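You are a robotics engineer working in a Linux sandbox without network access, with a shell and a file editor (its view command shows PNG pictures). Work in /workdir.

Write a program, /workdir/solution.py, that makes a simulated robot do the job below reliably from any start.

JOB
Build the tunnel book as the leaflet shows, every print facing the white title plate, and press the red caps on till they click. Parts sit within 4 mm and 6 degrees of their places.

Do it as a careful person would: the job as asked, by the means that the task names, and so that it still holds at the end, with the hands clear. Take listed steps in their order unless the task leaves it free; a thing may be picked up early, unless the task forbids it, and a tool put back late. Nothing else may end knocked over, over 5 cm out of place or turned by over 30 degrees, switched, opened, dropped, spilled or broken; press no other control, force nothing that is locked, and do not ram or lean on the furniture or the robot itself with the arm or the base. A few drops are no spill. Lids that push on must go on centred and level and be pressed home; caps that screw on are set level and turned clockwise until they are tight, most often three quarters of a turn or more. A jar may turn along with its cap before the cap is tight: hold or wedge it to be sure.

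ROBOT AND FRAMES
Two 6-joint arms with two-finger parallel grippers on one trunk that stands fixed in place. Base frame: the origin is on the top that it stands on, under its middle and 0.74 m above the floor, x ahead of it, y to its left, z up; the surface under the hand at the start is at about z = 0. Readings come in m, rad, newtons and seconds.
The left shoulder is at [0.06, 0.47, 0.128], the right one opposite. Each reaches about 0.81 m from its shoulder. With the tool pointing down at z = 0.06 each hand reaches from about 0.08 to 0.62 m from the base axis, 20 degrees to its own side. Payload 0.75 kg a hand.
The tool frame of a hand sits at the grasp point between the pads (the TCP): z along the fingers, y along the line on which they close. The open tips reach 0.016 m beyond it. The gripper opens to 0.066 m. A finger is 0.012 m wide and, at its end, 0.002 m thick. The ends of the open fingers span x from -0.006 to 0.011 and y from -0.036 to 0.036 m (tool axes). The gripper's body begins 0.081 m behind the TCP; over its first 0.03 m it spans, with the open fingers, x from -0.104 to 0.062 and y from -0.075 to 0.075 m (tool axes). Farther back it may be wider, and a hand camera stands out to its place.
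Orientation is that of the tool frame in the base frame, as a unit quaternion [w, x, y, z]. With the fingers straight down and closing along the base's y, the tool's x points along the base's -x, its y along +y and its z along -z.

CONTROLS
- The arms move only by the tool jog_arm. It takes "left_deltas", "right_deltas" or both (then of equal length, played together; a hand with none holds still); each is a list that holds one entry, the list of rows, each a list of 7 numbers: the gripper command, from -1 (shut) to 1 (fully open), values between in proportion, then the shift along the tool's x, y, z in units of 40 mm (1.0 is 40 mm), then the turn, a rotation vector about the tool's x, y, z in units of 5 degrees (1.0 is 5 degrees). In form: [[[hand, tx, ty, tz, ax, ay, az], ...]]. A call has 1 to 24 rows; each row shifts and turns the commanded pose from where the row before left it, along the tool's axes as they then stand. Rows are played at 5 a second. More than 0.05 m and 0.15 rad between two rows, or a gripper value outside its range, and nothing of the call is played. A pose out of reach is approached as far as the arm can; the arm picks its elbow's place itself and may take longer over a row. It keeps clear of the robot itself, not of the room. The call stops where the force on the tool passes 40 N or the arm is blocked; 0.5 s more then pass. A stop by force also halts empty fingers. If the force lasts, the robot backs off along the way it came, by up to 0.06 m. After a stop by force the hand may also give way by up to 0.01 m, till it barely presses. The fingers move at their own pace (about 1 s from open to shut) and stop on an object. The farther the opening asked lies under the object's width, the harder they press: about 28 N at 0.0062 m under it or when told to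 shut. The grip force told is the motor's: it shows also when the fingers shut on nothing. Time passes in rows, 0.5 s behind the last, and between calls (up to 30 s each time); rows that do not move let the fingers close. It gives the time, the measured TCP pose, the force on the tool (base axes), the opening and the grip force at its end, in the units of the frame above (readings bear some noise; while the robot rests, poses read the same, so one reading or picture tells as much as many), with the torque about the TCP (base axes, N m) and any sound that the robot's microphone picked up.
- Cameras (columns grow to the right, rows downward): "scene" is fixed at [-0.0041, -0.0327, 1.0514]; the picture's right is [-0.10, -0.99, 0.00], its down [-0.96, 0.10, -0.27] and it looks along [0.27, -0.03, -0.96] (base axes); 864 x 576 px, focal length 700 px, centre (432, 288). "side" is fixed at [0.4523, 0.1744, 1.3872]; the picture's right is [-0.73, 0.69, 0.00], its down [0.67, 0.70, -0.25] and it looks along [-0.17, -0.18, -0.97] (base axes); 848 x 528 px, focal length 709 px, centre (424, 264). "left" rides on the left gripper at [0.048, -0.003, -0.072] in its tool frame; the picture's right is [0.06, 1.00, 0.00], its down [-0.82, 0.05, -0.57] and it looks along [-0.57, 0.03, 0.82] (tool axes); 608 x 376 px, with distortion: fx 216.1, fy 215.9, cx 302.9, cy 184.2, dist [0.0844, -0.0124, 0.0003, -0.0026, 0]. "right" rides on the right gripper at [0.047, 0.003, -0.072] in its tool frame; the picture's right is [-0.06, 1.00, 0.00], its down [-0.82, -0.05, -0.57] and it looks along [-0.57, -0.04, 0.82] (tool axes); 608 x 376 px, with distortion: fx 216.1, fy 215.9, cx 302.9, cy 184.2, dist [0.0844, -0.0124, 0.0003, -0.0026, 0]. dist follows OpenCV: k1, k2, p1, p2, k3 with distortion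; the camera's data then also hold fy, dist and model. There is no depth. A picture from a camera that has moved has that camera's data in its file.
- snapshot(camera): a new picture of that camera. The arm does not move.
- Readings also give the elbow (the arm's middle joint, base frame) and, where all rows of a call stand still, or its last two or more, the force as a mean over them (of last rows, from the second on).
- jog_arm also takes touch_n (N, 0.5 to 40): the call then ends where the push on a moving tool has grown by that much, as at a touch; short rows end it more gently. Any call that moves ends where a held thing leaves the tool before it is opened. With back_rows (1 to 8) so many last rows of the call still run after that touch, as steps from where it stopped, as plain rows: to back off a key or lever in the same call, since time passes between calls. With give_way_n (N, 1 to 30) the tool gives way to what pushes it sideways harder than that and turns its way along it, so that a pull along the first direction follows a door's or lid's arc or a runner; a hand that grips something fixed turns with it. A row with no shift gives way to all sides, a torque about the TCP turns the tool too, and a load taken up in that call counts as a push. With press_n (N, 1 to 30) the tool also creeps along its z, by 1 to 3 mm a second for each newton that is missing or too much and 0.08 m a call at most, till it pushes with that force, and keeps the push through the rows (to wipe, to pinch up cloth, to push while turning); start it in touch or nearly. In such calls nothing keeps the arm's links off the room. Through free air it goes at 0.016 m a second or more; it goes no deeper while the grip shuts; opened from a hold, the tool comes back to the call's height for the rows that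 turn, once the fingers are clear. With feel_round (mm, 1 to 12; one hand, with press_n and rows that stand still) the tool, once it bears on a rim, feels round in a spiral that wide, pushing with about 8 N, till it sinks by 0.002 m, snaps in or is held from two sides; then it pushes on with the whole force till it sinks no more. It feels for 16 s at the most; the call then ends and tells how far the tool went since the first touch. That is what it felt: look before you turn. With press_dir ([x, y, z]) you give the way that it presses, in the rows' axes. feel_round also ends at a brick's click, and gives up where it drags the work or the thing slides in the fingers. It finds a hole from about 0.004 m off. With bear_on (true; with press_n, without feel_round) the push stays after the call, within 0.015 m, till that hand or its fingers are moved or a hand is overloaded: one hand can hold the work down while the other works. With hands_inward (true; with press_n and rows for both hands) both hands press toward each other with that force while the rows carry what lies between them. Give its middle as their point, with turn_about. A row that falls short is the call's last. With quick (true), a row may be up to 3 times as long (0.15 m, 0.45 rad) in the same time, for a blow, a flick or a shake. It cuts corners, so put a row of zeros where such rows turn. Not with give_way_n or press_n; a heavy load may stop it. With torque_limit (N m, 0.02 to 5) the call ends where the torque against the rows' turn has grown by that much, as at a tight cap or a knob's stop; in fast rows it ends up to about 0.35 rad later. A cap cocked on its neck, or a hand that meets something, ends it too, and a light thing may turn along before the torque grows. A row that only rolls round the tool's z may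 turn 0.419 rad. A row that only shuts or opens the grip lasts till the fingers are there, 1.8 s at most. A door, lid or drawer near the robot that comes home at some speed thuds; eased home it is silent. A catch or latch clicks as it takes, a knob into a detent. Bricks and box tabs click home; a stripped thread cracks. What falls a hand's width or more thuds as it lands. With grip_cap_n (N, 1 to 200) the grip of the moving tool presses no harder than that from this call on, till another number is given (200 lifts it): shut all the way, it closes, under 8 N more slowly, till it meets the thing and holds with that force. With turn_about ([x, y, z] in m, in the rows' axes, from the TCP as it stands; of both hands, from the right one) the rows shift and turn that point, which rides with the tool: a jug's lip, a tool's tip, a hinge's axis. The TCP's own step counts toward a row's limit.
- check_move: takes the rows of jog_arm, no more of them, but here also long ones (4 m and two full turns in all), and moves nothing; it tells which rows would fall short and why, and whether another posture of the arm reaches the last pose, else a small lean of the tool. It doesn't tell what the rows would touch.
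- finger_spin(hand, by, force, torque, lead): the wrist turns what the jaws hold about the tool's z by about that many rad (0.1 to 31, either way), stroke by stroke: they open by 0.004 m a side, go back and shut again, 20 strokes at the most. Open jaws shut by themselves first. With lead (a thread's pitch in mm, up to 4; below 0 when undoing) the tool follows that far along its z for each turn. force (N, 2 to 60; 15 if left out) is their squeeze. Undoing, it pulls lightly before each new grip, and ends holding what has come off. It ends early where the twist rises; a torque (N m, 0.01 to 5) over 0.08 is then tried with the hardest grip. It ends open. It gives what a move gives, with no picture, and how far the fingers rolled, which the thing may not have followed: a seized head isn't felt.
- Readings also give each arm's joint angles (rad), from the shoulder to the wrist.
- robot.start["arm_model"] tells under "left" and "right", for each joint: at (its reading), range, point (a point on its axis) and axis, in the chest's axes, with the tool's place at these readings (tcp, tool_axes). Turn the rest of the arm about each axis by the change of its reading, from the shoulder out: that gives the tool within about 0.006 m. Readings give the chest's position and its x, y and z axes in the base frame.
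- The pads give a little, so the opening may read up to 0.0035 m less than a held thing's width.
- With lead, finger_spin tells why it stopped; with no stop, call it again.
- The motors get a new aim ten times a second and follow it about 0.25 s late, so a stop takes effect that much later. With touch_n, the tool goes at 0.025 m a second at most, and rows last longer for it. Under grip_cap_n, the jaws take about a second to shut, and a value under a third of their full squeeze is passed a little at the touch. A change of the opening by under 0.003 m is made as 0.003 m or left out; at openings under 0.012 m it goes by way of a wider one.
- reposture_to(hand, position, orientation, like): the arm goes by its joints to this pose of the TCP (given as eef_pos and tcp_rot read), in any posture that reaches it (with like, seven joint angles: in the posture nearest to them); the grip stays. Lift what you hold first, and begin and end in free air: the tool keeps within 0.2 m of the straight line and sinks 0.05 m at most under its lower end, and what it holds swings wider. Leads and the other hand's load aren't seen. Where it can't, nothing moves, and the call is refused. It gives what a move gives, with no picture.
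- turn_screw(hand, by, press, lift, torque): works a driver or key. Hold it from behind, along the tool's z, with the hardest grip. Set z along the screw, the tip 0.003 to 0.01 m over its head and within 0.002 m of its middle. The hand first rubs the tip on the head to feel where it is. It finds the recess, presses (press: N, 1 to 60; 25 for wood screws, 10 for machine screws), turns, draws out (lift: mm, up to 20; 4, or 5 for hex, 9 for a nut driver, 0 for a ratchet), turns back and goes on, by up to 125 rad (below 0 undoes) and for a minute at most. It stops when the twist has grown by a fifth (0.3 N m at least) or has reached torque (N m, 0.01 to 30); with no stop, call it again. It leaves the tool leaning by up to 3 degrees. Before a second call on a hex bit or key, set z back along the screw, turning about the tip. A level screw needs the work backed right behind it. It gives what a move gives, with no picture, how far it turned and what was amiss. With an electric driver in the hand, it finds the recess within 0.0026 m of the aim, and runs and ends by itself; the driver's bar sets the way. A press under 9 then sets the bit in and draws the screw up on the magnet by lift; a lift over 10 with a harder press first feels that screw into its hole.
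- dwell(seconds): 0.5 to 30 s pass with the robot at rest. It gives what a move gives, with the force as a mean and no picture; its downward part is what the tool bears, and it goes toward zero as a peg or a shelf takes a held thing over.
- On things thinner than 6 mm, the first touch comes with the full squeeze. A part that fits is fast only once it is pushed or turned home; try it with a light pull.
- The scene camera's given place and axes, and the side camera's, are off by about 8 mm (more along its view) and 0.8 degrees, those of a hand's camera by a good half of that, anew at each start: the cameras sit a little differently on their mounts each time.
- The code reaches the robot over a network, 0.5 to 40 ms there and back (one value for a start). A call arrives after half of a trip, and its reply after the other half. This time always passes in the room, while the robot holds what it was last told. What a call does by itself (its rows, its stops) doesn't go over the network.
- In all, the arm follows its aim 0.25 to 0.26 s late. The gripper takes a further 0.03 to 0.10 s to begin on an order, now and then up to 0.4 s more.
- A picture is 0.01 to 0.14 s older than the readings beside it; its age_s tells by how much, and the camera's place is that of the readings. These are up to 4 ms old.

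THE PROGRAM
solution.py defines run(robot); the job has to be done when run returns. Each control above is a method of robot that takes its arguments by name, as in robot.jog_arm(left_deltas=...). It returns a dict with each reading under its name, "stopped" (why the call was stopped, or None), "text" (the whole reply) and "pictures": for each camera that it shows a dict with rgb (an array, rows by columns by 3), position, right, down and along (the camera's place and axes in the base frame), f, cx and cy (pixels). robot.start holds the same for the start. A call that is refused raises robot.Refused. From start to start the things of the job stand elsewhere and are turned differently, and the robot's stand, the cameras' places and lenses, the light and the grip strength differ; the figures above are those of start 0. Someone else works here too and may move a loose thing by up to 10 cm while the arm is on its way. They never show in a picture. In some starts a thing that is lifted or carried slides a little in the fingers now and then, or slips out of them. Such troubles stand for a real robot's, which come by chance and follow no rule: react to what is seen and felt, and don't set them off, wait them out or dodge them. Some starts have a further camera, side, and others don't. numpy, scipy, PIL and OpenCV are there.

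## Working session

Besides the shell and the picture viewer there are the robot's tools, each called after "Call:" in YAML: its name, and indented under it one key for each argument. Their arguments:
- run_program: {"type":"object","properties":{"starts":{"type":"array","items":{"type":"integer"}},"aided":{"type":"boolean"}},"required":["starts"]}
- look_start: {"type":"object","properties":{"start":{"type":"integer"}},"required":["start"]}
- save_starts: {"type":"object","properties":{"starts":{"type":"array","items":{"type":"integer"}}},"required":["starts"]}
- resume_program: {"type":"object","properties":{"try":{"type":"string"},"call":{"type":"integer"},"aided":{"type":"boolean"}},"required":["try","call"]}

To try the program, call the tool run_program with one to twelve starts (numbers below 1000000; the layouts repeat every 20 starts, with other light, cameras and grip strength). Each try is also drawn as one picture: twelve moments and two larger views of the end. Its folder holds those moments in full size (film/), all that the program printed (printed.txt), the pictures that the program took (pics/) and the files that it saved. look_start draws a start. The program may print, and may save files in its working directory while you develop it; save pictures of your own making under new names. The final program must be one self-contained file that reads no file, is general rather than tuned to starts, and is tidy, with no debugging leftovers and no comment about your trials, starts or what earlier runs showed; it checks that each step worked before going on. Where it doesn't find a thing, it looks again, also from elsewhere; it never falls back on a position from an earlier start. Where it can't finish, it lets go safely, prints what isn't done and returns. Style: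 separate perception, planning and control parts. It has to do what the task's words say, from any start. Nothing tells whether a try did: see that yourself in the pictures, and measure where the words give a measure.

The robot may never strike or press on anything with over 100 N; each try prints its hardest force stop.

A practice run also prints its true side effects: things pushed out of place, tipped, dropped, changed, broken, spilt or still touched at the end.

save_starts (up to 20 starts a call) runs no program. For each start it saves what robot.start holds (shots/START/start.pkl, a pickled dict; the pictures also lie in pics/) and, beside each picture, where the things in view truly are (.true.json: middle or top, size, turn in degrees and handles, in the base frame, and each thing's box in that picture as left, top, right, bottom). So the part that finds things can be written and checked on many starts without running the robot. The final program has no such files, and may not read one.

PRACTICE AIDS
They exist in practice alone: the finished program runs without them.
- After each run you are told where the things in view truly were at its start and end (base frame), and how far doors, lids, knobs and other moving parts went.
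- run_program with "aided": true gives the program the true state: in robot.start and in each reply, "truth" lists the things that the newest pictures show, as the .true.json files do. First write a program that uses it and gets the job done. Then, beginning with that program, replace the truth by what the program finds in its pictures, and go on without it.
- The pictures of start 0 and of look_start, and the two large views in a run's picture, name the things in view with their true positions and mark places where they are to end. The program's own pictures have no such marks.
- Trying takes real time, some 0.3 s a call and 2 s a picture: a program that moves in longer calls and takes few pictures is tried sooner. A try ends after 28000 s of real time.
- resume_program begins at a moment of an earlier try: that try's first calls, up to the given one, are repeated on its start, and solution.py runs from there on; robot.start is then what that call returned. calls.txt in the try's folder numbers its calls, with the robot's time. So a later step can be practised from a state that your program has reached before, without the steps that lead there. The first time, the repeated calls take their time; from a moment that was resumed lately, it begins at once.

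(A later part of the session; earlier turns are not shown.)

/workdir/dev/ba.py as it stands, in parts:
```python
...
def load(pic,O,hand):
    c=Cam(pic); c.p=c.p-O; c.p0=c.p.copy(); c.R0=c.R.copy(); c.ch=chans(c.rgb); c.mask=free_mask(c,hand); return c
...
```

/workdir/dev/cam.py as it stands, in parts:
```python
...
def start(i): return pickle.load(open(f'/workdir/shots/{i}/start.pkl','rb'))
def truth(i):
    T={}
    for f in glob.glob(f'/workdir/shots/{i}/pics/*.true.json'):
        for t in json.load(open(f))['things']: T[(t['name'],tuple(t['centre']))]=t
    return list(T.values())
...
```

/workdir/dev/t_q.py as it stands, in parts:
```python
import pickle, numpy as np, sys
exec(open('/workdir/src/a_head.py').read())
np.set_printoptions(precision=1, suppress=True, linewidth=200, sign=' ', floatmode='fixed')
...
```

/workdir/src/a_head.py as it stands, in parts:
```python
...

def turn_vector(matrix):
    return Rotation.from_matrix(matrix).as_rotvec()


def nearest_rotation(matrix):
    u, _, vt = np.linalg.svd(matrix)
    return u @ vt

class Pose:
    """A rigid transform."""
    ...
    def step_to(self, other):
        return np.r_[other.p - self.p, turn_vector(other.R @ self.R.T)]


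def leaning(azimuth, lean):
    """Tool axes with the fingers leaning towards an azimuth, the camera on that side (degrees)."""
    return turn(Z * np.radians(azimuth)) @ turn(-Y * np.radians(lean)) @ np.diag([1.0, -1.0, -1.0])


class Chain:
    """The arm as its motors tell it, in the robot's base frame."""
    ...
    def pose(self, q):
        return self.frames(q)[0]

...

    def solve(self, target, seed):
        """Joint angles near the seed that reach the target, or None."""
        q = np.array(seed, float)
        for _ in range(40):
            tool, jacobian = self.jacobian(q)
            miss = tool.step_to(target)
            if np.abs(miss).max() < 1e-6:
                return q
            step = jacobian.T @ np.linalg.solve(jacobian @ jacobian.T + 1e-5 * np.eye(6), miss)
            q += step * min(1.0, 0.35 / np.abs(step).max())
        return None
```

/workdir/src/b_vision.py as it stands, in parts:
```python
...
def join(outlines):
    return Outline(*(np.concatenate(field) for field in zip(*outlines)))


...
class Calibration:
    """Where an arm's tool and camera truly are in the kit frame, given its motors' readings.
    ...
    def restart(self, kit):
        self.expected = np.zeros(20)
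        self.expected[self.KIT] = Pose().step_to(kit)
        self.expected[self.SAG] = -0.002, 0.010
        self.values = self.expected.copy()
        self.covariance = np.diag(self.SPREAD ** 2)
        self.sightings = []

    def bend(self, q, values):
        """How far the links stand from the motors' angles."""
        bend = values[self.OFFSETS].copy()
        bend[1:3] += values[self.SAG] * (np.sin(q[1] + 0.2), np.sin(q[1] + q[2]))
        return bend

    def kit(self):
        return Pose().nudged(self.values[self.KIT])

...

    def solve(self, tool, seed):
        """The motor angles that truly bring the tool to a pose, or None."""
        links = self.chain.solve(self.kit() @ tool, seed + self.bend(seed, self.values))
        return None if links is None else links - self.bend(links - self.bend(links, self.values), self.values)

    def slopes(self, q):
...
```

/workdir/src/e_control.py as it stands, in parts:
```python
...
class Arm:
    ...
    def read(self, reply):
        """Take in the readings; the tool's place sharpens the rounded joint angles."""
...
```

```bash
cd /workdir; cat dev/xc.py dev/x3.py dev/z_dev.py dev/build.sh dev/lib.py dev/last.sh dev/mont.py dev/cam.py
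```

```text
def kit_boxes():
    return [box_between(*b) for b in (HOLDER, RACK, BASE)] + [box_between((x - .002, .175, .018), (x + .002, .285, .123)) for x in RACK_X] + [box_between((x - .008, -.158, .018), (x + .008, -.142, .141)) for x in HOLDER_X]

def locate(arm, view, boxes, slots=SLOT_X, holes=HOLES, learn=True):
    cal = arm.calibration
    view.pose = pred = cal.camera(arm.q)
    doubt = cal.camera_doubt(arm.q)
    spread = np.sqrt(np.trace(doubt[:3, :3])) / 0.25 * 216
    reaches = [r for r in (10, 7, 5, 3, 2, 1.5) if r < 3 + 4 * spread]
    fit_camera(view, lambda e: fixture_outline(e, (), holes), boxes, np.linalg.inv(doubt), reaches[:-1])
    fit = fit_camera(view, lambda e: fixture_outline(e, slots, holes), boxes, trust(0.005, 0.03), (2, 1.5, 1.5))
    dbg(arm.side, 'locate', spread, fit.agreeing, fit.tried, pred.step_to(fit.pose) * 1e3)
    if learn and fit.agreeing > 0.5 * fit.tried: cal.add(arm.q, fit)

def calibrate(arm):
    sg = 1 if arm.side == 'left' else -1
    cal = arm.calibration
    q = cal.solve(Pose((0.32, 0.06 * sg, 0.25), leaning(-100 * sg, 35)), np.array([0.9, 0.2, 1.2, 0.3, 1.0, 2.4]))
    arm.follow(joint_line(arm.q, q))
    view = arm.look()
    cal.restart(search_kit(view))
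    for k, (p, az, lean) in enumerate([(None, 0, 0), ((0.0, 0.03, 0.2), 90, 35), ((0.06, 0.06, 0.18), 70, 40), ((-0.05, 0.0, 0.18), 100, 45), ((-0.03, 0.1, 0.19), 120, 15), ((-0.03, 0.08, 0.17), 170, 5),
                                    ((0.0, 0.1, 0.17), 230, 10), ((0.03, 0.2, 0.2), 100, 35), ((-0.04, 0.15, 0.2), 60, 50)]):
        if p is not None:
            q = cal.solve(Pose(np.multiply(p, (1, sg, 1)), leaning(-az * sg, lean)), arm.q)
            if q is None: dbg('no ik'); continue
            arm.follow(joint_line(arm.q, q))
            view = arm.look()
        locate(arm, view, kit_boxes())

def goto(arm, p, az, lean):
    q = arm.calibration.solve(Pose(p, leaning(az, lean)), arm.q)
    stop = arm.follow(joint_line(arm.q, q))
    dbg('goto', arm.side, stop, q * 57.3, (arm.q - q) * 1e3)

def prepare(robot):
    L, R = Arm(robot, 'left'), Arm(robot, 'right')
    for a, sg in ((L, 1), (R, -1)):
        a.synchronise()
        a.slide(Pose((0.27, 0.33 * sg, 0.25), a.tool.R))
    calibrate(L); goto(L, (-0.03, 0.3, 0.22), -90, 20)
    calibrate(R); goto(R, (-0.03, -0.3, 0.22), 90, 20)
    checkpoint('cal', (L, R))
    return L, R

def in_hand(R, held, wide=False):
    v = R.look(); T = R.tool
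    held = Pose(held.p * (1, 0, 1), held.R)
    axis = unit(held.R[:, 2] * (1, 0, 1)); side = np.cross(axis, leaning(90, 15).T[:, 0])
    held.R = np.c_[np.cross(side, axis), side, axis]
    fit = see_in_hand(v, T, pillar_outline, held, (spread(0.005, 0.0007), spread(0.006, 0.0015), spread(0.1, 0.02)))
    keep(v, tool=T, part=fit.pose)
    return T.inverse() @ fit.pose, fit.pose, fit, v

def run(robot):
    L, R = restore()
    held = R.tool.inverse() @ Pose((-0.073, -0.067, 0.042), turn(X * -0.03))
    s = -1
    R.slide(R.tool.shifted(Z * 0.015), 0.005, False)
    base = Pose()
    for ex, ey in ((0, 0), (0, 1.5), (0, -1.5), (1.5, 0), (-1.5, 0), (1.5, 1.5), (-1.5, -1.5), (0, 2.5), (0, -2.5), (0, 0)):
        R.slide(Pose(np.r_[HOLES[3], 0.06] + (0, -0.012, 0)) @ held.inverse(), 0.01)
        held, P, fit, v = in_hand(R, held)
        v.blank_out(P(np.concatenate([arc(Z * z, 0.007, 12, 1, 0).points for z in (0, 0.12)])), 2)
        bf = fit_thing([v], lambda e: base_outline(e, SLOT_X[3:], [HOLES[3]]), Pose(), [], trust((0.0015, 0.0015, 0.0005), (0.002, 0.002, 0.008)), (4, 3, 2, 1.5))
        hole = bf.pose(np.r_[HOLES[3], BASE_Z]) - Z * BASE_Z
        e = np.array([ex, ey, 0]) * 1e-3
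        at = lambda x, z, tilt: Pose(hole + e + (s * x * 1e-3, 0, z * 1e-3), turn(Y * s * np.radians(tilt))) @ held.inverse()
        R.slide(at(-2.5, 48, 8), 0.01)
        R.settle(at(-2.5, 46, 8), held([(0, 0, 0)]), (0.0008, 0.0008, 0.0012))
        dbg('TRIAL', ex, ey, 'held', held.p * 1e3, np.degrees(turn_vector(held.R @ leaning(90, 15))), fit.agreeing, fit.tried, 'hole', hole * 1e3, bf.agreeing, bf.tried)
        for k, group in enumerate(([(-2.5, 43, 8), (-2.5, 41, 8), (-2, 40, 8)], [(-1, 39.5, 8), (0, 39, 8), (1, 38.5, 8), (2, 38, 8), (2.5, 37, 8)], [(1.5, 36, 6), (0.5, 35, 4), (0, 34, 2), (0, 33, 0)])):
            path = [R.calibration.solve(at(*w), R.q) for w in group]
            R.follow(path, False)
            h2, P, fit, v = in_hand(R, held)
            dbg('   foot', (P.p - hole) * 1e3, 'blind', ((R.tool @ held).p - hole) * 1e3, 'tilt', np.degrees(turn_vector(P.R)), fit.agreeing, R.force)
            if k == 1 and P.p[2] > 0.0412: break
        held = h2
        R.slide(Pose((P.p[0], P.p[1], 0.05), P.R) @ held.inverse(), 0.004, False)
    checkpoint('pillars', (L, R))


# ---------------------------------------------------------------- development wrapper
import pickle, time, sys, traceback, io, os
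class Recorder:
    def __init__(s, robot):
        s._r = robot; s.start = robot.start; s.Refused = robot.Refused; s.log = []; s.base = 0; s.time = 0.0
    def __getattr__(s, name):
        def call(**kw):
            try: out = getattr(s._r, name)(**kw)
            except s.Refused as e:
                s.log.append(dict(name=name, kw=kw, refused=str(e))); raise
            keep = dict(out); keep['pictures'] = {c: {k: v for k, v in p.items() if k != 'rgb'} for c, p in out.get('pictures', {}).items()}
            s.log.append(dict(name=name, kw=kw, out=keep)); s.time = out.get('time', s.time)
            for c, p in out.get('pictures', {}).items():
                os.makedirs('im', exist_ok=True); cv2.imwrite('im/%04d.png' % ncall(), np.asarray(p['rgb'])[..., ::-1])
            return out
        return call
    def save(s):
        pickle.dump(dict(start=s.start, log=s.log, base=s.base), open('log.pkl', 'wb'))
_LOG = []; _REC = [None]; _VIEWS = {}
def ncall(): return _REC[0].base + len(_REC[0].log)
def dbg(*a):
    _LOG.append(f'[{ncall()} {_REC[0].time:.0f}s] ' + ' '.join(np.array2string(x, precision=1, suppress_small=True, max_line_width=250) if isinstance(x, np.ndarray) else f'{x:.2f}' if isinstance(x, float) else str(x) for x in a))
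def keep(view, **more):
    _VIEWS[ncall()] = dict(p=view.pose.p, R=view.pose.R, focal=view.focal, centre=view.centre, lens=view.lens, **{k: (v.p, v.R) if isinstance(v, Pose) else v for k, v in more.items()})
class _P(pickle.Pickler):
    def persistent_id(s, o):
        if isinstance(o, Recorder): return 'robot'
        if isinstance(o, type) and globals().get(o.__name__) is o and o.__module__ == __name__: return 'class ' + o.__name__
class _U(pickle.Unpickler):
    def persistent_load(s, k): return _REC[0] if k == 'robot' else globals()[k[6:]]
def checkpoint(name, obj):
    dbg('CHECKPOINT', name, ncall())
    with open(f'ck_{name}.pkl', 'wb') as f: _P(f).dump((ncall(), obj))
def restore():
    with open(RESUME, 'rb') as f: _REC[0].base, obj = _U(f).load()
    return obj
_inner = run
def run(robot):
    r = Recorder(robot); _REC[0] = r
    try: _inner(r)
    except BaseException:
        dbg(traceback.format_exc()); raise
    finally:
        r.save(); open('dbg.txt', 'w').write('\n'.join(_LOG) + '\n'); pickle.dump(_VIEWS, open('views.pkl', 'wb'))
#!/bin/bash
# usage: [RESUME=runs/x/ck_y.pkl] build.sh files...
cd /workdir; cat "$@" dev/z_dev.py > solution.py
if [ -n "$RESUME" ]; then echo "RESUME = '/workdir/$RESUME'" >> solution.py; else echo "RESUME = None" >> solution.py; fi
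python3 -c "import ast;ast.parse(open('solution.py').read())"
import pickle, json, sys, os, glob, time
sys.path.insert(0,'/workdir/dev')
from mont import mont
for _f in ('a_head','b_vision','c_parts','d_plan'):
    exec(compile(open(f'/workdir/src/{_f}.py').read(), _f, 'exec'))
np.set_printoptions(precision=2, suppress=True, linewidth=200)
def load_pic(path):
    d=json.load(open(path.replace('.png','.json'))); d['rgb']=cv2.imread(path)[...,::-1].copy(); return d
def pic_pose(d):
    return Pose(d['position'], nearest_rotation(np.array([d['right'],d['down'],d['along']]).T))
class Canvas:
    def __init__(s, view, scale=2, crop=None, gamma=1.0):
        s.v=view; s.k=scale; h,w=view.rgb.shape[:2]; s.c=crop or (0,0,w,h)
        x0,y0,x1,y1=s.c
        im=view.rgb[y0:y1,x0:x1,::-1]
        if gamma!=1: im=(255*(im/255.)**gamma).astype(np.uint8)
        s.im=cv2.resize(im,None,fx=scale,fy=scale,interpolation=cv2.INTER_CUBIC)
    def px(s,p): return (np.asarray(p)-s.c[:2]+0.5)*s.k-0.5
    def dots(s,P,col=(0,255,0),r=1,pix=False):
        for u in s.px(P if pix else s.v.project(P)): 
            if np.abs(u).max()<1e4: cv2.circle(s.im,tuple(int(round(x)) for x in u),r,col,-1)
    def seg(s,a,b,col=(0,255,0)):
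        P=s.px(s.v.project(np.linspace(a,b,8)))
        cv2.polylines(s.im,[np.clip(P,-5000,5000).round().astype(np.int32)],False,col,1,cv2.LINE_AA)
    def corners(s,C,col=(0,255,0)):
        for i in range(8):
            for b in (1,2,4):
                if not i&b: s.seg(C[i],C[i|b],col)
    def box(s,pose,low,high,col=(0,255,0)):
        s.corners(pose(np.array([(x,y,z) for x in (low[0],high[0]) for y in (low[1],high[1]) for z in (low[2],high[2])])),col)
    def save(s,n='a'): cv2.imwrite(f'/workdir/v/{n}.png',s.im)
_V={}
def kept(run,n):
    run=glob.glob(f'/workdir/runs/{run}*')[0]
    if run not in _V: _V[run]=pickle.load(open(run+'/views.pkl','rb'))
    d=_V[run][n]
    v=View(dict(rgb=cv2.imread(run+'/im/%04d.png'%n)[...,::-1].copy(),f=d['focal'][0],fy=d['focal'][1],cx=d['centre'][0],cy=d['centre'][1],dist=d['lens']),Pose(d['p'],d['R']))
    v.more={k:(Pose(*x) if isinstance(x,tuple) and len(x)==2 and np.shape(x[1])==(3,3) else x) for k,x in d.items()}
    return v
def ring(c,r,n=40,R=np.eye(3)):
    a=np.arange(n)*2*np.pi/n; return np.asarray(c)+np.c_[np.cos(a),np.sin(a),0*a]*r@R.T
cd /workdir; d=$(ls -d runs/* | tail -1); echo $d; cat $d/dbg.txt
import sys, cv2, numpy as np
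def mont(ims, cols, out, scale=1.0, labels=None):
    h=max(i.shape[0] for i in ims); w=max(i.shape[1] for i in ims)
    T=[]
    for k,i in enumerate(ims):
        t=np.zeros((h,w,3),np.uint8); t[:i.shape[0],:i.shape[1]]=i
        if scale!=1: t=cv2.resize(t,None,fx=scale,fy=scale,interpolation=cv2.INTER_CUBIC if scale>1 else cv2.INTER_AREA)
        if labels: cv2.putText(t,str(labels[k]),(5,18),0,0.55,(0,255,255),1,cv2.LINE_AA)
        T.append(t)
    while len(T)%cols: T.append(np.zeros_like(T[0]))
    cv2.imwrite(out,np.vstack([np.hstack(T[r:r+cols]) for r in range(0,len(T),cols)]))
if __name__=='__main__':
    cols=int(sys.argv[1]); sc=float(sys.argv[2]); fs=sys.argv[3:]
    mont([cv2.imread(f) for f in fs],cols,'/workdir/v/a.png',sc,[f.split('/')[-1] for f in fs])
import numpy as np, cv2, pickle, json, glob
from scipy.spatial.transform import Rotation as Rot
class Cam:
    def __init__(s,p):
        s.p=np.array(p['position'],float)
        R=np.array([p['right'],p['down'],p['along']],float).T
        u,_,vt=np.linalg.svd(R); s.R=u@vt
        s.fx=p['f']; s.fy=p.get('fy',p['f']); s.cx=p['cx']; s.cy=p['cy']
        s.d=np.array(p.get('dist',np.zeros(5)),float); s.rgb=p.get('rgb')
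    def project(s,P):
        q=(np.asarray(P,float)-s.p)@s.R
        x=q[...,0]/q[...,2]; y=q[...,1]/q[...,2]
        k1,k2,p1,p2,k3=s.d; r2=x*x+y*y; g=1+r2*(k1+r2*(k2+r2*k3))
        return np.stack([s.fx*(x*g+2*p1*x*y+p2*(r2+2*x*x))+s.cx, s.fy*(y*g+p1*(r2+2*y*y)+2*p2*x*y)+s.cy],-1)
    def ray(s,uv):
        uv=np.asarray(uv,float); K=np.array([[s.fx,0,s.cx],[0,s.fy,s.cy],[0,0,1]])
        n=cv2.undistortPointsIter(uv.reshape(-1,1,2),K,s.d,None,None,(3,50,1e-9)).reshape(uv.shape)
        return np.concatenate([n,np.ones(n.shape[:-1]+(1,))],-1)@s.R.T
    def onz(s,uv,z):
        r=s.ray(uv); return s.p+r*((z-s.p[2])/r[...,2])[...,None]
    def rect(s,x0,x1,y0,y1,z,res):
        X,Y=np.meshgrid(np.arange(x1,x0,-res),np.arange(y1,y0,-res),indexing='ij')
        uv=s.project(np.stack([X,Y,np.full_like(X,z)],-1)).astype(np.float32)
        return cv2.remap(s.rgb,uv[...,0],uv[...,1],cv2.INTER_CUBIC)
def start(i): return pickle.load(open(f'/workdir/shots/{i}/start.pkl','rb'))
def truth(i):
    T={}
    for f in glob.glob(f'/workdir/shots/{i}/pics/*.true.json'):
        for t in json.load(open(f))['things']: T[(t['name'],tuple(t['centre']))]=t
    return list(T.values())
def origin(i):
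    P=np.array([t['centre'] for t in truth(i) if t['name']=='pillar']).mean(0)
    return np.array([P[0],P[1]+0.18,0])
```

View /workdir/start0/pics/000_scene.png

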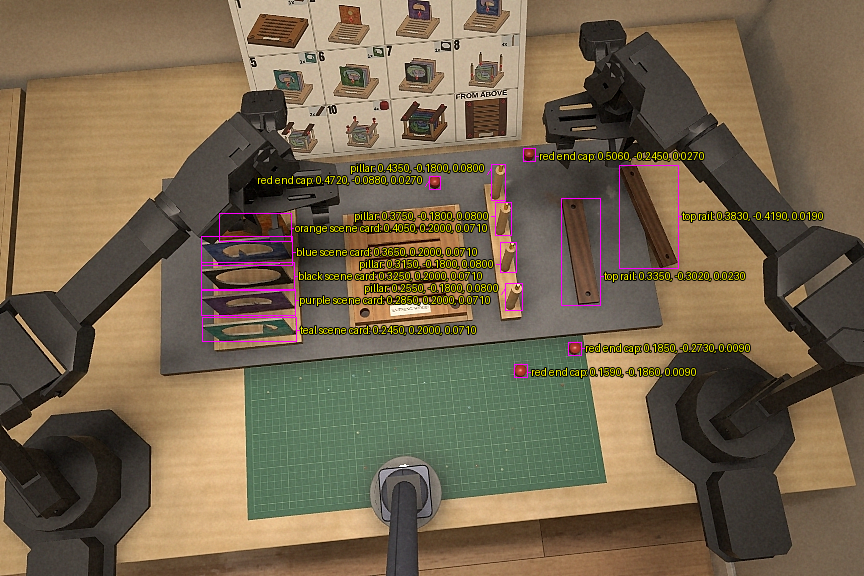

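```bash
cd /workdir; cat dev/x2.py; sed -n 1,60p dev/x1.py; python3 - <<'E'
import sys; sys.path.insert(0,'dev')
from cam import *
for t in truth(1): print(t)
E
```

```text
def run(robot):
    L, R = Arm(robot, 'left'), Arm(robot, 'right')
    R.synchronise(); R.follow(straight(R, Pose((0.27, -0.33, 0.25), R.tool.R)))
    L.synchronise()
    q = L.calibration.solve(Pose((0.32, 0.06, 0.25), leaning(-90, 35)), np.array([0.9, 0.2, 1.2, 0.3, 1.0, 2.4]))
    L.follow(joint_path(L.q, q), 2)
    def show(tag, q1):
        t, J = L.chain.jacobian(L.q)
        o = robot.log[-1]['out']
        tau = J.T @ np.r_[o['left_ft_force'], o['left_torque']]
        dbg(tag, ' '.join('%5.1f' % v for v in (L.q - q1) * 1e3), '|', ' '.join('%5.1f' % v for v in (L.q - L.aim) * 1e3), '|', '%5.2f' % tau[2], o['time'])
    d = np.array([-1, 0, 1, 1, -1, 0]) * 1e-3
    L.follow([L.q + 10 * d])
    for k in range(16):
        q1 = L.q.copy(); a = L.aim + d; L.play([a + np.eye(6)[5] * 0.04, a]); show('kick', q1)
    for k in range(14):
        q1 = L.q.copy(); a = L.aim + d
        here = L.chain.pose(a)
        x, y, z, w = Rotation.from_matrix(here.R).as_quat()
        like = np.zeros(7); like[Chain.USED] = L.aim = a
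        L.read(robot.reposture_to(hand='left', position=here.p.tolist(), orientation=[w, x, y, z], like=like.tolist()))
        show('rep ', q1)
    q1 = L.q.copy(); L.play([L.aim]); show('still', q1)
    for k in range(16):
        q1 = L.q.copy(); a = L.aim + d; L.play([a - 30 * d + np.array([0, 0.03, 0, 0, 0, .03]), a]); show('big', q1)

def calibrate(arm):
    sg = 1 if arm.side == 'left' else -1
    cal = arm.calibration
    q = cal.solve(Pose((0.32, 0.06 * sg, 0.25), leaning(-100 * sg, 35)), np.array([0.9, 0.2, 1.2, 0.3, 1.0, 2.4]))
    arm.follow(joint_path(arm.q, q), 2)
    view = arm.look()
    kit = search_kit(view); dbg('kit', kit.p * 1e3, np.degrees(turn_vector(kit.R)))
    cal.restart(kit)
    for k, (p, az, lean) in enumerate([(None, 0, 0), ((0.0, 0.03, 0.2), 90, 35), ((0.06, 0.06, 0.18), 70, 40), ((-0.05, 0.0, 0.18), 100, 45), ((-0.03, 0.1, 0.19), 120, 15), ((-0.03, 0.08, 0.17), 170, 5),
                                    ((0.0, 0.1, 0.17), 230, 10), ((0.03, 0.2, 0.2), 100, 35), ((-0.04, 0.15, 0.2), 60, 50)]):
        if p is not None:
            q = cal.solve(Pose(np.multiply(p, (1, sg, 1)), leaning(-az * sg, lean)), arm.q)
            if q is None: dbg('no ik'); continue
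            arm.follow(joint_path(arm.q, q), 2)
            view = arm.look()
        view.pose = pred = cal.camera(arm.q)
        doubt = cal.camera_doubt(arm.q)
        spread = np.sqrt(np.trace(doubt[:3, :3])) / 0.25 * 216
        reaches = [r for r in (10, 7, 5, 3, 2, 1.5) if r < 3 + 4 * spread]
        boxes = [box_between(*b) for b in (HOLDER, RACK, BASE)] + [box_between((x - .002, .175, .018), (x + .002, .285, .123)) for x in RACK_X] + [box_between((x - .008, -.158, .018), (x + .008, -.142, .141)) for x in HOLDER_X]
        fit_camera(view, lambda e: fixture_outline(e), boxes, np.linalg.inv(doubt), reaches[:-1])
        fit = fit_camera(view, lambda e: fixture_outline(e, SLOT_X), boxes, trust(0.005, 0.03), (2, 1.5, 1.5))
        dbg(arm.side, k, spread, fit.agreeing, fit.tried, pred.step_to(fit.pose) * 1e3)
        if fit.agreeing > 0.5 * fit.tried: cal.add(arm.q, fit)
    dbg(cal.values * 1e3); dbg(np.sqrt(np.diag(cal.covariance)) * 1e3)

def goto(arm, p, az, lean):
    q = arm.calibration.solve(Pose(p, leaning(az, lean)), arm.q)
    return arm.follow(joint_path(arm.q, q), 1)

def run(robot):
    L, R = Arm(robot, 'left'), Arm(robot, 'right')
    for a, sg in ((L, 1), (R, -1)):
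        q0 = a.q.copy(); a.synchronise(); dbg('sync', (a.q - q0) * 1e3)
        a.follow(straight(a, Pose((0.27, 0.33 * sg, 0.25), a.tool.R)))
    calibrate(L); goto(L, (-0.03, 0.3, 0.22), -90, 20)
    calibrate(R); goto(R, (-0.03, -0.3, 0.22), 90, 20)
    pickle.dump({a.side: (a.calibration.values, a.calibration.mount.p, a.calibration.mount.R) for a in (L, R)}, open('cal.pkl', 'wb'))
    goto(L, (0, 0.0, 0.19), -90, 35)
    for sg in (1, -1):
        q0 = L.q.copy()
        L.follow([q0 + sg * 0.006])
        for k in range(30):
            q1 = L.q.copy(); L.play([L.aim + sg * 0.0007]); dbg('ramp', (L.q - q1) * 1e3, (L.q - L.aim) * 1e3)
    # pictures of the right hand
    goto(L, (0.0, 0.12, 0.2), -90, 75)
    for az in (180, 90):
        goto(R, (0.0, -0.12, 0.17), az, 0); R.play([R.aim]*2)
        v = L.look(); pickle.dump((v.pose.p, v.pose.R, R.tool.p, R.tool.R), open(f'hand{az}.pkl', 'wb'))
        robot.snapshot(camera='scene')
{'name': 'black scene card', 'centre': [0.325, 0.25, 0.071], 'size': [0.11, 0.003, 0.105], 'yaw': -90.0, 'tilt': 0, 'foot_top_z': [0.018, 0.123], 'box': [370, 70, 530, 100]}
{'name': 'green scene card', 'centre': [0.445, 0.25, 0.071], 'size': [0.11, 0.003, 0.105], 'yaw': -90.0, 'tilt': 0, 'foot_top_z': [0.018, 0.123], 'box': [353, 163, 450, 205]}
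{'name': 'teal scene card', 'centre': [0.245, 0.25, 0.071], 'size': [0.11, 0.003, 0.105], 'yaw': -90.0, 'tilt': 0, 'foot_top_z': [0.018, 0.123], 'box': [411, -17, 530, -4]}
{'name': 'blue scene card', 'centre': [0.365, 0.25, 0.071], 'size': [0.11, 0.003, 0.105], 'yaw': -90.0, 'tilt': 0, 'foot_top_z': [0.018, 0.123], 'box': [363, 107, 503, 143]}
{'name': 'purple scene card', 'centre': [0.285, 0.25, 0.071], 'size': [0.11, 0.003, 0.105], 'yaw': -90.0, 'tilt': 0, 'foot_top_z': [0.018, 0.123], 'box': [378, 23, 567, 47]}
{'name': 'orange scene card', 'centre': [0.405, 0.25, 0.071], 'size': [0.11, 0.003, 0.105], 'yaw': -90.0, 'tilt': 0, 'foot_top_z': [0.018, 0.123], 'box': [358, 138, 451, 172]}
{'name': 'pillar', 'centre': [0.255, -0.13, 0.08], 'size': [0.014, 0.014, 0.123], 'yaw': 90.0, 'tilt': 0, 'foot_top_z': [0.018, 0.141]}
{'name': 'pillar', 'centre': [0.315, -0.13, 0.08], 'size': [0.014, 0.014, 0.123], 'yaw': 90.0, 'tilt': 0, 'foot_top_z': [0.018, 0.141], 'box': [-34, 29, 96, 57]}
{'name': 'pillar', 'centre': [0.375, -0.13, 0.08], 'size': [0.014, 0.014, 0.123], 'yaw': 90.0, 'tilt': 0, 'foot_top_z': [0.018, 0.141], 'box': [12, 91, 120, 132]}
{'name': 'pillar', 'centre': [0.435, -0.13, 0.08], 'size': [0.014, 0.014, 0.123], 'yaw': 90.0, 'tilt': 0, 'foot_top_z': [0.018, 0.141]}
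{'name': 'top rail', 'centre': [0.345, -0.253, 0.023], 'size': [0.032, 0.172, 0.009], 'yaw': -105.0, 'tilt': 0, 'foot_top_z': [0.018, 0.027], 'box': [-36, -25, 38, 134]}
{'name': 'top rail', 'centre': [0.418, -0.335, 0.023], 'size': [0.032, 0.172, 0.009], 'yaw': 98.0, 'tilt': 0, 'foot_top_z': [0.018, 0.027], 'box': [-31, 105, 19, 164]}
{'name': 'red end cap', 'centre': [0.166, -0.232, 0.009], 'size': [0.018, 0.018, 0.017], 'yaw': 78.0, 'tilt': 0, 'foot_top_z': [0.0, 0.017]}
{'name': 'red end cap', 'centre': [0.315, -0.192, 0.027], 'size': [0.018, 0.018, 0.017], 'yaw': 90.0, 'tilt': 0, 'foot_top_z': [0.018, 0.035], 'box': [17, 25, 45, 33]}
{'name': 'red end cap', 'centre': [0.479, -0.182, 0.027], 'size': [0.018, 0.018, 0.017], 'yaw': -34.0, 'tilt': 0, 'foot_top_z': [0.018, 0.035]}
{'name': 'red end cap', 'centre': [0.479, -0.038, 0.027], 'size': [0.018, 0.018, 0.017], 'yaw': -51.0, 'tilt': 0, 'foot_top_z': [0.018, 0.035]}
```

```bash
cd /workdir; grep -l feel_round runs/*/calls.txt; grep -l press_n runs/*/calls.txt; tail -5 runs/013_start1/calls.txt | cut -c1-200; cat runs/013_start1/dbg.txt | cut -c1-220 | head -50; cat runs/013_start1/printed.txt | tail -5
```

```text
233 231.1 s jog_arm
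234 231.1 s snapshot
235 232.7 s jog_arm
236 232.7 s snapshot
237 234.4 s jog_arm
[138 144s] TRIAL 0 0 held [-23.5  -0.9  83.7] [ 0.4 -1.6  0.1] 29 44 hole [-71.7 -67.2   0.1] 51 51
[140 145s]    foot [ 2.9  0.4 42.2] blind [ 3.1  1.  41.8] tilt [-0.3 -8.1  0.1] 33 [0.1 0.3 5.8]
[142 147s]    foot [ 1.5 -0.1 41.7] blind [ 1.3  0.7 41.4] tilt [-0.5 -8.6  0.1] 33 [ 7.1 12.5  2.1]
[149 154s] TRIAL 0 1.50 held [-23.7  -0.8  83.5] [ 0.4 -1.9  0.1] 31 44 hole [-71.5 -67.    0.1] 52 52
[151 155s]    foot [ 3.5  0.4 42. ] blind [ 3.3  1.9 41.7] tilt [-0.8 -8.1 -0.1] 32 [-3.7 -9.1  2.6]
[153 157s]    foot [ 5.1  4.5 42.8] blind [ 1.5  3.  41.9] tilt [  0.8 -10.4  -0.1] 35 [ 7.6 12.9  1.7]
[158 162s] TRIAL 0 -1.50 held [-23.5   1.5  86.7] [-0.8 -1.4 -0.2] 24 47 hole [-71.6 -67.    0.1] 52 52
[160 164s]    foot [ 0.1 -4.4 43.7] blind [ 2.2 -1.1 41.2] tilt [-2.1 -7.  -0.2] 40 [1.6 0.4 4.8]
[162 165s]    foot [-2.6 -5.1 42.9] blind [-0.4 -1.4 40.5] tilt [-2.2 -7.5 -0.3] 40 [ 7.7 13.3  2.5]
[167 170s] TRIAL 1.50 0 held [-25.8  -0.   83.1] [-0.  -3.6 -0. ] 34 44 hole [-72.1 -67.1   0.1] 57 57
[169 172s]    foot [ 2.7  0.  41.8] blind [ 3.4  0.9 41.6] tilt [-0.4 -7.8  0.1] 37 [ 1.2 -1.4  5. ]
[171 174s]    foot [ 1.6 -0.2 42. ] blind [ 2.1  1.6 41.6] tilt [-0.5 -8.2 -0.2] 35 [ 7.7 12.   2.4]
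[175 178s] TRIAL -1.50 0 held [-26.9  -0.3  82.7] [ 0.  -4.5  0. ] 36 42 hole [-71.7 -66.8   0.2] 58 58
[177 180s]    foot [-0.4 -0.7 40.7] blind [-0.2  0.1 40.2] tilt [-0.8 -7.9 -0.2] 37 [2.2 0.9 4.6]
[179 181s]    foot [-0.2 -0.7 39.5] blind [-0.5 -0.3 39.2] tilt [ 0.1 -8.5 -0.3] 38 [ 8.6 12.4  1.6]
[181 183s]    foot [-1.4 -1.3 34.8] blind [-1.3 -0.4 34.2] tilt [-0.4 -0.3 -0.2] 37 [ -5.9 -10.7  -2.6]
[188 190s] TRIAL 1.50 1.50 held [-25.7   0.4  82.9] [-0.4 -3.5 -0.1] 38 43 hole [-72.2 -66.9   0.2] 56 56
[190 191s]    foot [ 4.3  1.1 42.6] blind [ 4.7  2.4 42.4] tilt [-0.7 -7.9 -0.1] 31 [1.8 2.3 8.6]
[192 193s]    foot [ 1.6 -0.  41.9] blind [ 2.   2.8 41.5] tilt [-1.5 -8.5 -0.1] 34 [ 8.1 11.7  3. ]
[197 198s] TRIAL -1.50 -1.50 held [-27.3   0.5  81.2] [-0.5 -5.3 -0.2] 34 41 hole [-72.1 -67.    0.2] 58 58
[199 199s]    foot [ 0.3 -1.  41.1] blind [ 0.4 -0.7 41.9] tilt [ 0.2 -7.8 -0.3] 34 [0.3 0.4 5.1]
[201 201s]    foot [-0.2 -0.5 38.6] blind [-0.2 -1.9 38.9] tilt [ 1.1 -8.3  0.1] 35 [ 8.1 13.8 -0.8]
[203 203s]    foot [-1.7 -1.  34. ] blind [-0.8 -1.4 34.6] tilt [0.8 0.5 0.1] 38 [ -6.6 -11.   -1.7]
[209 209s] TRIAL 0 2.50 held [-25.9   0.4  82.6] [-0.4 -3.8 -0.1] 35 43 hole [-72.5 -66.9   0.1] 56 56
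[211 210s]    foot [ 4.6  4.4 43.5] blind [ 3.4  4.9 43. ] tilt [-0.1 -8.7 -0. ] 34 [1.  0.8 9.6]
[213 212s]    foot [ 0.5  0.3 42.5] blind [ 1.5  2.8 42.5] tilt [-1.5 -7.8 -0. ] 35 [ 6.1 11.2  3.3]
[221 219s] TRIAL 0 -2.50 held [-27.6  -0.5  81.6] [ 0.2 -5.3  0. ] 34 41 hole [-72.4 -67.    0.2] 58 58
[223 221s]    foot [ 2.8 -1.2 41.7] blind [ 3.  -1.2 42.3] tilt [ 0.3 -8.4  0.1] 37 [-0.9 -5.3  4.5]
[225 222s]    foot [ 1.5 -1.  41.4] blind [ 1.6 -0.8 41.8] tilt [ 0.6 -8.7  0.1] 37 [ 7.1 11.7  3. ]
[230 228s] TRIAL 0 0 held [-27.2  -0.5  81.6] [ 0.2 -5.   0.1] 34 42 hole [-72.6 -66.9   0.2] 58 58
[232 229s]    foot [ 2.4  0.  41.7] blind [ 2.7  2.2 42.1] tilt [-1.2 -8.  -0.1] 36 [1.1 2.5 8.5]
[234 231s]    foot [-0.1 -0.6 40. ] blind [-0.2  1.3 40.1] tilt [-1.  -8.6  0.1] 40 [ 6.2 12.2  1.9]
[236 233s]    foot [-0.1 -1.3 33.9] blind [ 0.4 -0.1 34. ] tilt [-0.6  0.1  0.1] 37 [ -6.1 -10.1  -2. ]
[237 234s] CHECKPOINT pillars 237
```

```bash
cd /workdir; cat dev/t_kp.py dev/kin.py; python3 dev/t_kp.py 2>&1 | tail -20; python3 - <<'E'
import pickle
d=pickle.load(open('/workdir/runs/013_start1/log.pkl','rb'))
print(d['log'][-1]['out']['text']); print(d['log'][-1]['out'].keys())
print(d['start']['arm_model']['right'])
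E
```

```text
import sys; sys.path.insert(0,'/workdir/dev')
from cam import *; from kin import *
np.set_printoptions(precision=2,suppress=True,linewidth=200)
for run,h in (('004_start0','left'),('004_start0','right'),('004_start15','right')):
    L=pickle.load(open(f'runs/{run}/log.pkl','rb'))
    K=Kin(L['start'],h); rows=[]
    for e in L['log']:
        if e['name']=='jog_arm' and h+'_deltas' in e['kw'] and e['tag'] in('cal','step'):
            o=e['out']; q=np.array(o[h+'_joint angles'])[IDX]; qc,er=K.ik(*e['cmd'][h],q)
            rows.append((K.jac(q)[2],qc-q,np.array(o.get(h+'_mean force',o[h+'_ft_force'])),np.array(o[h+'_torque']),e['tag']))
    for name,f in (('full',lambda J:np.linalg.inv(J.T)[:3]),('pinv',lambda J:np.linalg.pinv(J[:3].T)),('three',lambda J:np.c_[np.linalg.inv(J[:3,:3].T),np.zeros((3,3))])):
        A=np.vstack([np.c_[f(J)*e,f(J)] for J,e,F,T,t in rows]); b=np.concatenate([r[2] for r in rows])
        x=np.linalg.lstsq(A,b,rcond=None)[0]; print(run,h,name,x,np.std(A@x-b))
    if h=='left':
        for J,e,F,T,t in rows[16:40:2]: print(e*1e3,F,T,J.T@np.r_[F,T])
import numpy as np
from scipy.spatial.transform import Rotation as Rot
def rotv(v):
    v=np.asarray(v,float); a=np.linalg.norm(v)
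    if a<1e-12: return np.eye(3)
    k=v/a; K=np.array([[0,-k[2],k[1]],[k[2],0,-k[0]],[-k[1],k[0],0]])
    return np.eye(3)+np.sin(a)*K+(1-np.cos(a))*K@K
def logR(R): return Rot.from_matrix(R).as_rotvec()
IDX=[0,1,3,4,5,6]
class Kin:
    def __init__(s,start,h):
        m=start['arm_model'][h]; c=np.array(start['chest position'])
        s.q0=np.array(m['at'])[IDX]; s.rng=np.array(m['range'])[IDX]
        s.pt=np.array(m['point'])[IDX]+c; s.ax=np.array(m['axis'])[IDX]; s.ax/=np.linalg.norm(s.ax,axis=1)[:,None]
        s.tcp=np.array(m['tcp'])+c; u,_,vt=np.linalg.svd(np.array(m['tool_axes']).T); s.R=u@vt
    def fk(s,q,full=False):
        R=np.eye(3); t=np.zeros(3); P=[];A=[]
        for i in range(6):
            P.append(R@s.pt[i]+t); A.append(R@s.ax[i])
            Ri=rotv(s.ax[i]*(q[i]-s.q0[i])); t=t+R@(s.pt[i]-Ri@s.pt[i]); R=R@Ri
        p=R@s.tcp+t
        if full: return p,R@s.R,np.array(P),np.array(A)
        return p,R@s.R
    def jac(s,q):
        p,R,P,A=s.fk(q,True); return p,R,np.vstack([np.cross(A,p-P).T,A.T])
    def ik(s,p,R,q):
        q=np.array(q,float)
        for it in range(60):
            pc,Rc,J=s.jac(q); e=np.r_[p-pc,logR(R@Rc.T)]
            if np.linalg.norm(e)<1e-6: break
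            d=J.T@np.linalg.solve(J@J.T+1e-5*np.eye(6),e); q+=d*min(1,0.3/np.abs(d).max())
        return q,np.linalg.norm(e)
004_start0 left pinv [  -164.73   -135.42   -706.45   -135.01   -217.53 266600.98     -2.09      3.63     -6.91      3.69      9.54   1719.15] 5.400222928008537
004_start0 left three [ -83.24 -123.34 -226.55   -0.     -0.      0.     -0.01   -0.54    0.51    0.      0.      0.  ] 5.999180935468851
[-5.49  9.38 -5.89  0.26  0.24 -1.63] [-13.3  14.5  -5.1] [-0.31 -0.12  0.14] [ 2.27  1.54  5.36 -0.09  3.62  0.04]
[ -3.36  11.52 -10.52   1.41   3.33  -1.65] [-12.6  14.3  -4.1] [-0.29 -0.21  0.16] [ 1.88  0.97  4.82 -0.18  3.37  0.01]
[ -3.19  11.76 -10.36   2.53   2.51  -0.55] [-12.4  15.2  -5.5] [-0.22 -0.25  0.14] [ 1.48  1.78  5.48 -0.48  3.59 -0.03]
[-3.99 10.1  -8.41  3.59  1.78 -2.35] [-11.3  13.1  -4.2] [-0.23 -0.25  0.16] [ 1.51  1.16  4.5  -0.31  3.07 -0.01]
[-1.99  7.1   0.59  3.59 -1.22 -0.35] [-1.8  1.4  1.1] [ 0.06 -0.02  0.02] [ 0.45 -0.73  0.01  0.1   0.35  0.  ]
[ 0.81 -2.24  9.64  2.53 -7.49  2.45] [ 4.7 -4.4  3.9] [ 0.29  0.2  -0.21] [-0.81 -1.57 -2.34  0.12 -1.08 -0.06]
[ 1.64 -9.48  5.48  1.41 -5.67  3.35] [ 8.7 -9.8  4.7] [ 0.3   0.22 -0.18] [-1.22 -1.72 -3.94  0.25 -2.33 -0.02]
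[  1.51 -16.62  12.11   0.26  -7.76   3.37] [  9.  -10.8   4.4] [ 0.23  0.28 -0.18] [-1.11 -1.54 -4.05  0.38 -2.48  0.01]
[ -0.93 -24.73   4.28   1.28  -4.6    1.52] [ 11.3 -14.3   2.4] [ 0.24  0.17 -0.14] [-1.28 -0.38 -4.27  0.24 -3.14 -0.02]
[ -4.72 -31.8    7.94   4.52  -8.13  -3.27] [ 14.  -18.6   2.9] [ 0.36  0.16 -0.16] [-1.34 -0.45 -5.46  0.32 -3.99 -0.04]
[ -3.56 -31.76  10.36   5.76  -9.5   -4.07] [ 14.1 -18.4   3. ] [ 0.32  0.18 -0.16] [-1.39 -0.5  -5.51  0.36 -4.   -0.03]
[ -4.43 -32.61   8.55   5.99  -5.72  -1.86] [ 13.4 -17.5   3.2] [ 0.32  0.19 -0.16] [-1.27 -0.66 -5.4   0.39 -3.8  -0.02]
004_start0 right full [-135.89 -144.99 -162.95  -11.82  -29.66   43.12   -1.98   -0.47    0.77    0.57   -0.41    1.84] 2.425568151463847
004_start0 right pinv [   -276.47    -101.47    -660.64    -529.31    -185.29 1383823.01      -4.79       4.        -5.7       16.12       9.05   -1855.6 ] 3.550752282448735
004_start0 right three [ -79.47 -117.33 -249.68   -0.      0.      0.     -0.2    -0.51    0.39    0.      0.      0.  ] 4.129537341709115
004_start15 right full [-118.6  -119.37 -209.2   -12.45  -18.95   16.81   -1.6    -0.82   -0.36    1.16   -0.99    1.62] 2.0255041113121592
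004_start15 right pinv [   -120.84     -81.93    -648.15    -221.51    -152.46 -394056.06      -1.23       0.68      -1.38       4.15       2.84   -2254.83] 2.7896226756950537
004_start15 right three [-141.01  -73.16 -313.35    0.      0.      0.      0.27   -0.04   -0.16    0.      0.      0.  ] 3.2805056316274532
time: 234.4
left_eef_pos: [0.2677, 0.014, 0.1915]
left_tcp_rot: [0.12, 0.803, -0.554, 0.184]
left_ft_force: [7.4, -15.5, 3.6]
left_torque: [0.31, 0.03, -0.02]
left_opening: 0.0137
left_grip_force: 0.1
left_joint angles: [1.134, 0.199, 0.0, 1.499, 0.024, 0.998, 3.058]
left_elbow: [0.1101, 0.363, 0.41]
right_eef_pos: [0.259, -0.0413, 0.1368]
right_tcp_rot: [-0.124, 0.695, 0.693, 0.146]
right_ft_force: [0.7, 1.7, -7.4]
right_torque: [0.26, -0.09, -0.03]
right_opening: 0.0126
right_grip_force: 33.3
right_joint angles: [1.072, 0.195, 0.0, 1.677, 0.194, 0.923, 2.553]
right_elbow: [0.1161, -0.3681, 0.4111]
right joints allow a turn about the tool's z of: [0.349, -5.585]
chest position: [0.0, -0.0, 0.1281]
chest axes: [[1.0, 0.0, 0.0], [0.0, 1.0, 0.0], [0.0, 0.0, 1.0]]
dict_keys(['stopped', 'text', 'time', 'left_eef_pos', 'left_tcp_rot', 'left_ft_force', 'left_torque', 'left_opening', 'left_grip_force', 'left_joint angles', 'left_elbow', 'right_eef_pos', 'right_tcp_rot', 'right_ft_force', 'right_torque', 'right_opening', 'right_grip_force', 'right_joint angles', 'right_elbow', "right joints allow a turn about the tool's z of", 'chest position', 'chest axes', 'truth', 'pictures'])
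{'at': [0.88733, 0.19844, 0.0, 1.28805, 0.0, 1.66749, 0.88575], 'range': [[-3.05433, 3.05433], [-1.81514, 1.22173], [0.0, 0.0], [0.03491, 3.10669], [-3.05433, 3.05433], [-1.8326, 2.19911], [-3.05433, 3.05433]], 'point': [[0.06, -0.47, -0.048], [0.06, -0.47, 0.0], [0.06, -0.47, 0.0], [0.1342, -0.3789, 0.2824], [0.2601, -0.2243, 0.2993], [0.323, -0.1471, 0.3077], [0.3222, -0.1481, 0.2029]], 'axis': [[0.0, 0.0, 1.0], [-0.7754, 0.6315, 0.0], [0.0, 0.0, 0.0], [-0.7754, 0.6315, 0.0], [0.6292, 0.7726, 0.0842], [-0.7754, 0.6315, 0.0], [-0.0078, -0.0096, -0.9999]], 'slides': [False, False, False, False, False, False, False], 'tcp': [0.3215, -0.149, 0.1079], 'tool_axes': [[-1.0, -0.0008, 0.007], [-0.0009, 1.0, -0.0096], [-0.007, -0.0096, -0.9999]]}
```

```bash
cd /workdir; python3 - <<'E'
import re
s=open('src/a_head.py').read()
s=s.replace('''    def solve(self, target, seed):
        """Joint angles near the seed that reach the target, or None."""
        q = np.array(seed, float)
        for _ in range(40):
            tool, jacobian = self.jacobian(q)
            miss = tool.step_to(target)
            if np.abs(miss).max() < 1e-6:
                return q
''','''    def usual_posture(self, target):
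        """A first guess for a target: elbow up and wrist bent down."""
        q = np.array([self.zero[0], 0.2, 1.3, 0.0, 1.2, 0.0])
        now, wanted = (point - self.points[0] for point in (self.points[4], target((0, 0, -0.2))))
        q[0] += np.arctan2(np.cross(now, wanted) @ self.axes[0], now[:2] @ wanted[:2])
        roll = self.pose(q).R.T @ target.R
        q[5] = np.arctan2(roll[1, 0] - roll[0, 1], roll[0, 0] + roll[1, 1]) * np.sign(self.axes[5] @ self.tool.R[:, 2])
        return q

    def allows(self, q):
        """Whether a posture keeps away from the joints' ends, a stretched elbow and a straight wrist."""
        return (q > self.low + 0.04).all() and (q < self.high - 0.04).all() and q[2] > 0.3 and q[4] > 0.15

    def solve(self, target, seed):
        """Joint angles near the seed that reach the target, or None."""
        q = np.array(seed, float)
        for _ in range(25):
            tool, jacobian = self.jacobian(q)
            miss = tool.step_to(target)
            if np.abs(miss).max() < 1e-6:
                q[5] = (q[5] + np.pi) % (2 * np.pi) - np.pi
                return q
''')
s=s.replace('''def turn_vector(matrix):
    return Rotation.from_matrix(matrix).as_rotvec()
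''','''def turn_vector(matrix):
    sine = np.array([matrix[2, 1] - matrix[1, 2], matrix[0, 2] - matrix[2, 0], matrix[1, 0] - matrix[0, 1]]) / 2
    cosine = (np.trace(matrix) - 1) / 2
    if cosine < -0.99:
        return Rotation.from_matrix(matrix).as_rotvec()
    return sine / np.sinc(np.arctan2(np.sqrt(sine @ sine), cosine) / np.pi)
''')
open('src/a_head.py','w').write(s)
s=open('src/b_vision.py').read()
s=s.replace('''    def solve(self, tool, seed):
        """The motor angles that truly bring the tool to a pose, or None."""
        links = self.chain.solve(self.kit() @ tool, seed + self.bend(seed, self.values))
        return None if links is None else links - self.bend(links - self.bend(links, self.values), self.values)
''','''    def solve(self, tool, seed=None):
        """The motor angles that truly bring the tool to a pose, or None."""
        target = self.kit() @ tool
        seed = self.chain.usual_posture(target) if seed is None else seed
        links = self.chain.solve(target, seed + self.bend(seed, self.values))
        if links is None:
            return None
        q = links - self.bend(links - self.bend(links, self.values), self.values)
        return q if self.chain.allows(q) else None
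''')
open('src/b_vision.py','w').write(s)
E
cat > /tmp/t.py <<'E'
exec(open('/workdir/dev/lib.py').read())
st=pickle.load(open('/workdir/shots/1/start.pkl','rb'))
for side in ('left','right'):
    ch=Chain(st,side); print(side, ch.axes[5]@ch.tool.R[:,2], ch.axes[0])
    cal=Calibration(ch,Pose()); cal.restart(Pose((0.335,0.02,0))); cal.values[12:14]=0
    t=time.time(); n=0
    for p in ((0,0.068,0.137),(0,-0.068,0.137),(0.072,0.068,0.15),(0.072,-0.068,.15),(-0.2,0,0.02),(0.14,0,0.03),(0.14,-0.1,0.03),(0.05,-0.38,0.02)):
        for lean in (0,20,35):
            print(p,lean,''.join('.' if cal.solve(Pose(p,leaning(az,lean))) is None else '#' for az in range(-180,180,10))); n+=36
    print((time.time()-t)/n)
E
python3 /tmp/t.py
```

```text
left -0.9999997155979471 [ 0.  0. -1.]
(0, 0.068, 0.137) 0 ############..######################
(0, 0.068, 0.137) 20 #############.######################
(0, 0.068, 0.137) 35 ###########################........#
(0, -0.068, 0.137) 0 ....................................
(0, -0.068, 0.137) 20 .....#######.#######................
(0, -0.068, 0.137) 35 ....########.#######................
(0.072, 0.068, 0.15) 0 #############.######################
(0.072, 0.068, 0.15) 20 #############.#############.........
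(0.072, 0.068, 0.15) 35 ..###########.###########...........
(0.072, -0.068, 0.15) 0 ....................................
(0.072, -0.068, 0.15) 20 ..........##..##....................
(0.072, -0.068, 0.15) 35 .......#####.######.................
(-0.2, 0, 0.02) 0 ##########.#########################
(-0.2, 0, 0.02) 20 ##########.#########################
(-0.2, 0, 0.02) 35 ##########.#########################
(0.14, 0, 0.03) 0 ....................................
(0.14, 0, 0.03) 20 ......#######.#######...............
(0.14, 0, 0.03) 35 ......#######.########..............
(0.14, -0.1, 0.03) 0 ....................................
(0.14, -0.1, 0.03) 20 ....................................
(0.14, -0.1, 0.03) 35 ..........###.###...................
(0.05, -0.38, 0.02) 0 ....................................
(0.05, -0.38, 0.02) 20 ....................................
(0.05, -0.38, 0.02) 35 ....................................
0.0022228004203902352
right 0.9999996766342784 [0. 0. 1.]
(0, 0.068, 0.137) 0 ....................................
(0, 0.068, 0.137) 20 .....................###..###.......
(0, 0.068, 0.137) 35 ...................#####.######.....
(0, -0.068, 0.137) 0 #######################..###########
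(0, -0.068, 0.137) 20 #####..#################.###########
(0, -0.068, 0.137) 35 #...........############.###########
(0.072, 0.068, 0.15) 0 ....................................
(0.072, 0.068, 0.15) 20 ....................................
(0.072, 0.068, 0.15) 35 ....................####.###........
(0.072, -0.068, 0.15) 0 #######################.############
(0.072, -0.068, 0.15) 20 .............##########.##########..
(0.072, -0.068, 0.15) 35 ..............#########.#########...
(-0.2, 0, 0.02) 0 ##########################.#########
(-0.2, 0, 0.02) 20 ##########################.#########
(-0.2, 0, 0.02) 35 ######.....###############.#########
(0.14, 0, 0.03) 0 ....................................
(0.14, 0, 0.03) 20 ...................####.####........
(0.14, 0, 0.03) 35 .................######.######......
(0.14, -0.1, 0.03) 0 ######################..############
(0.14, -0.1, 0.03) 20 ............##########.###########..
(0.14, -0.1, 0.03) 35 .............####################...
(0.05, -0.38, 0.02) 0 ####################.###############
(0.05, -0.38, 0.02) 20 ####################.###############
(0.05, -0.38, 0.02) 35 ###################..###############
0.0018209185865190295
```

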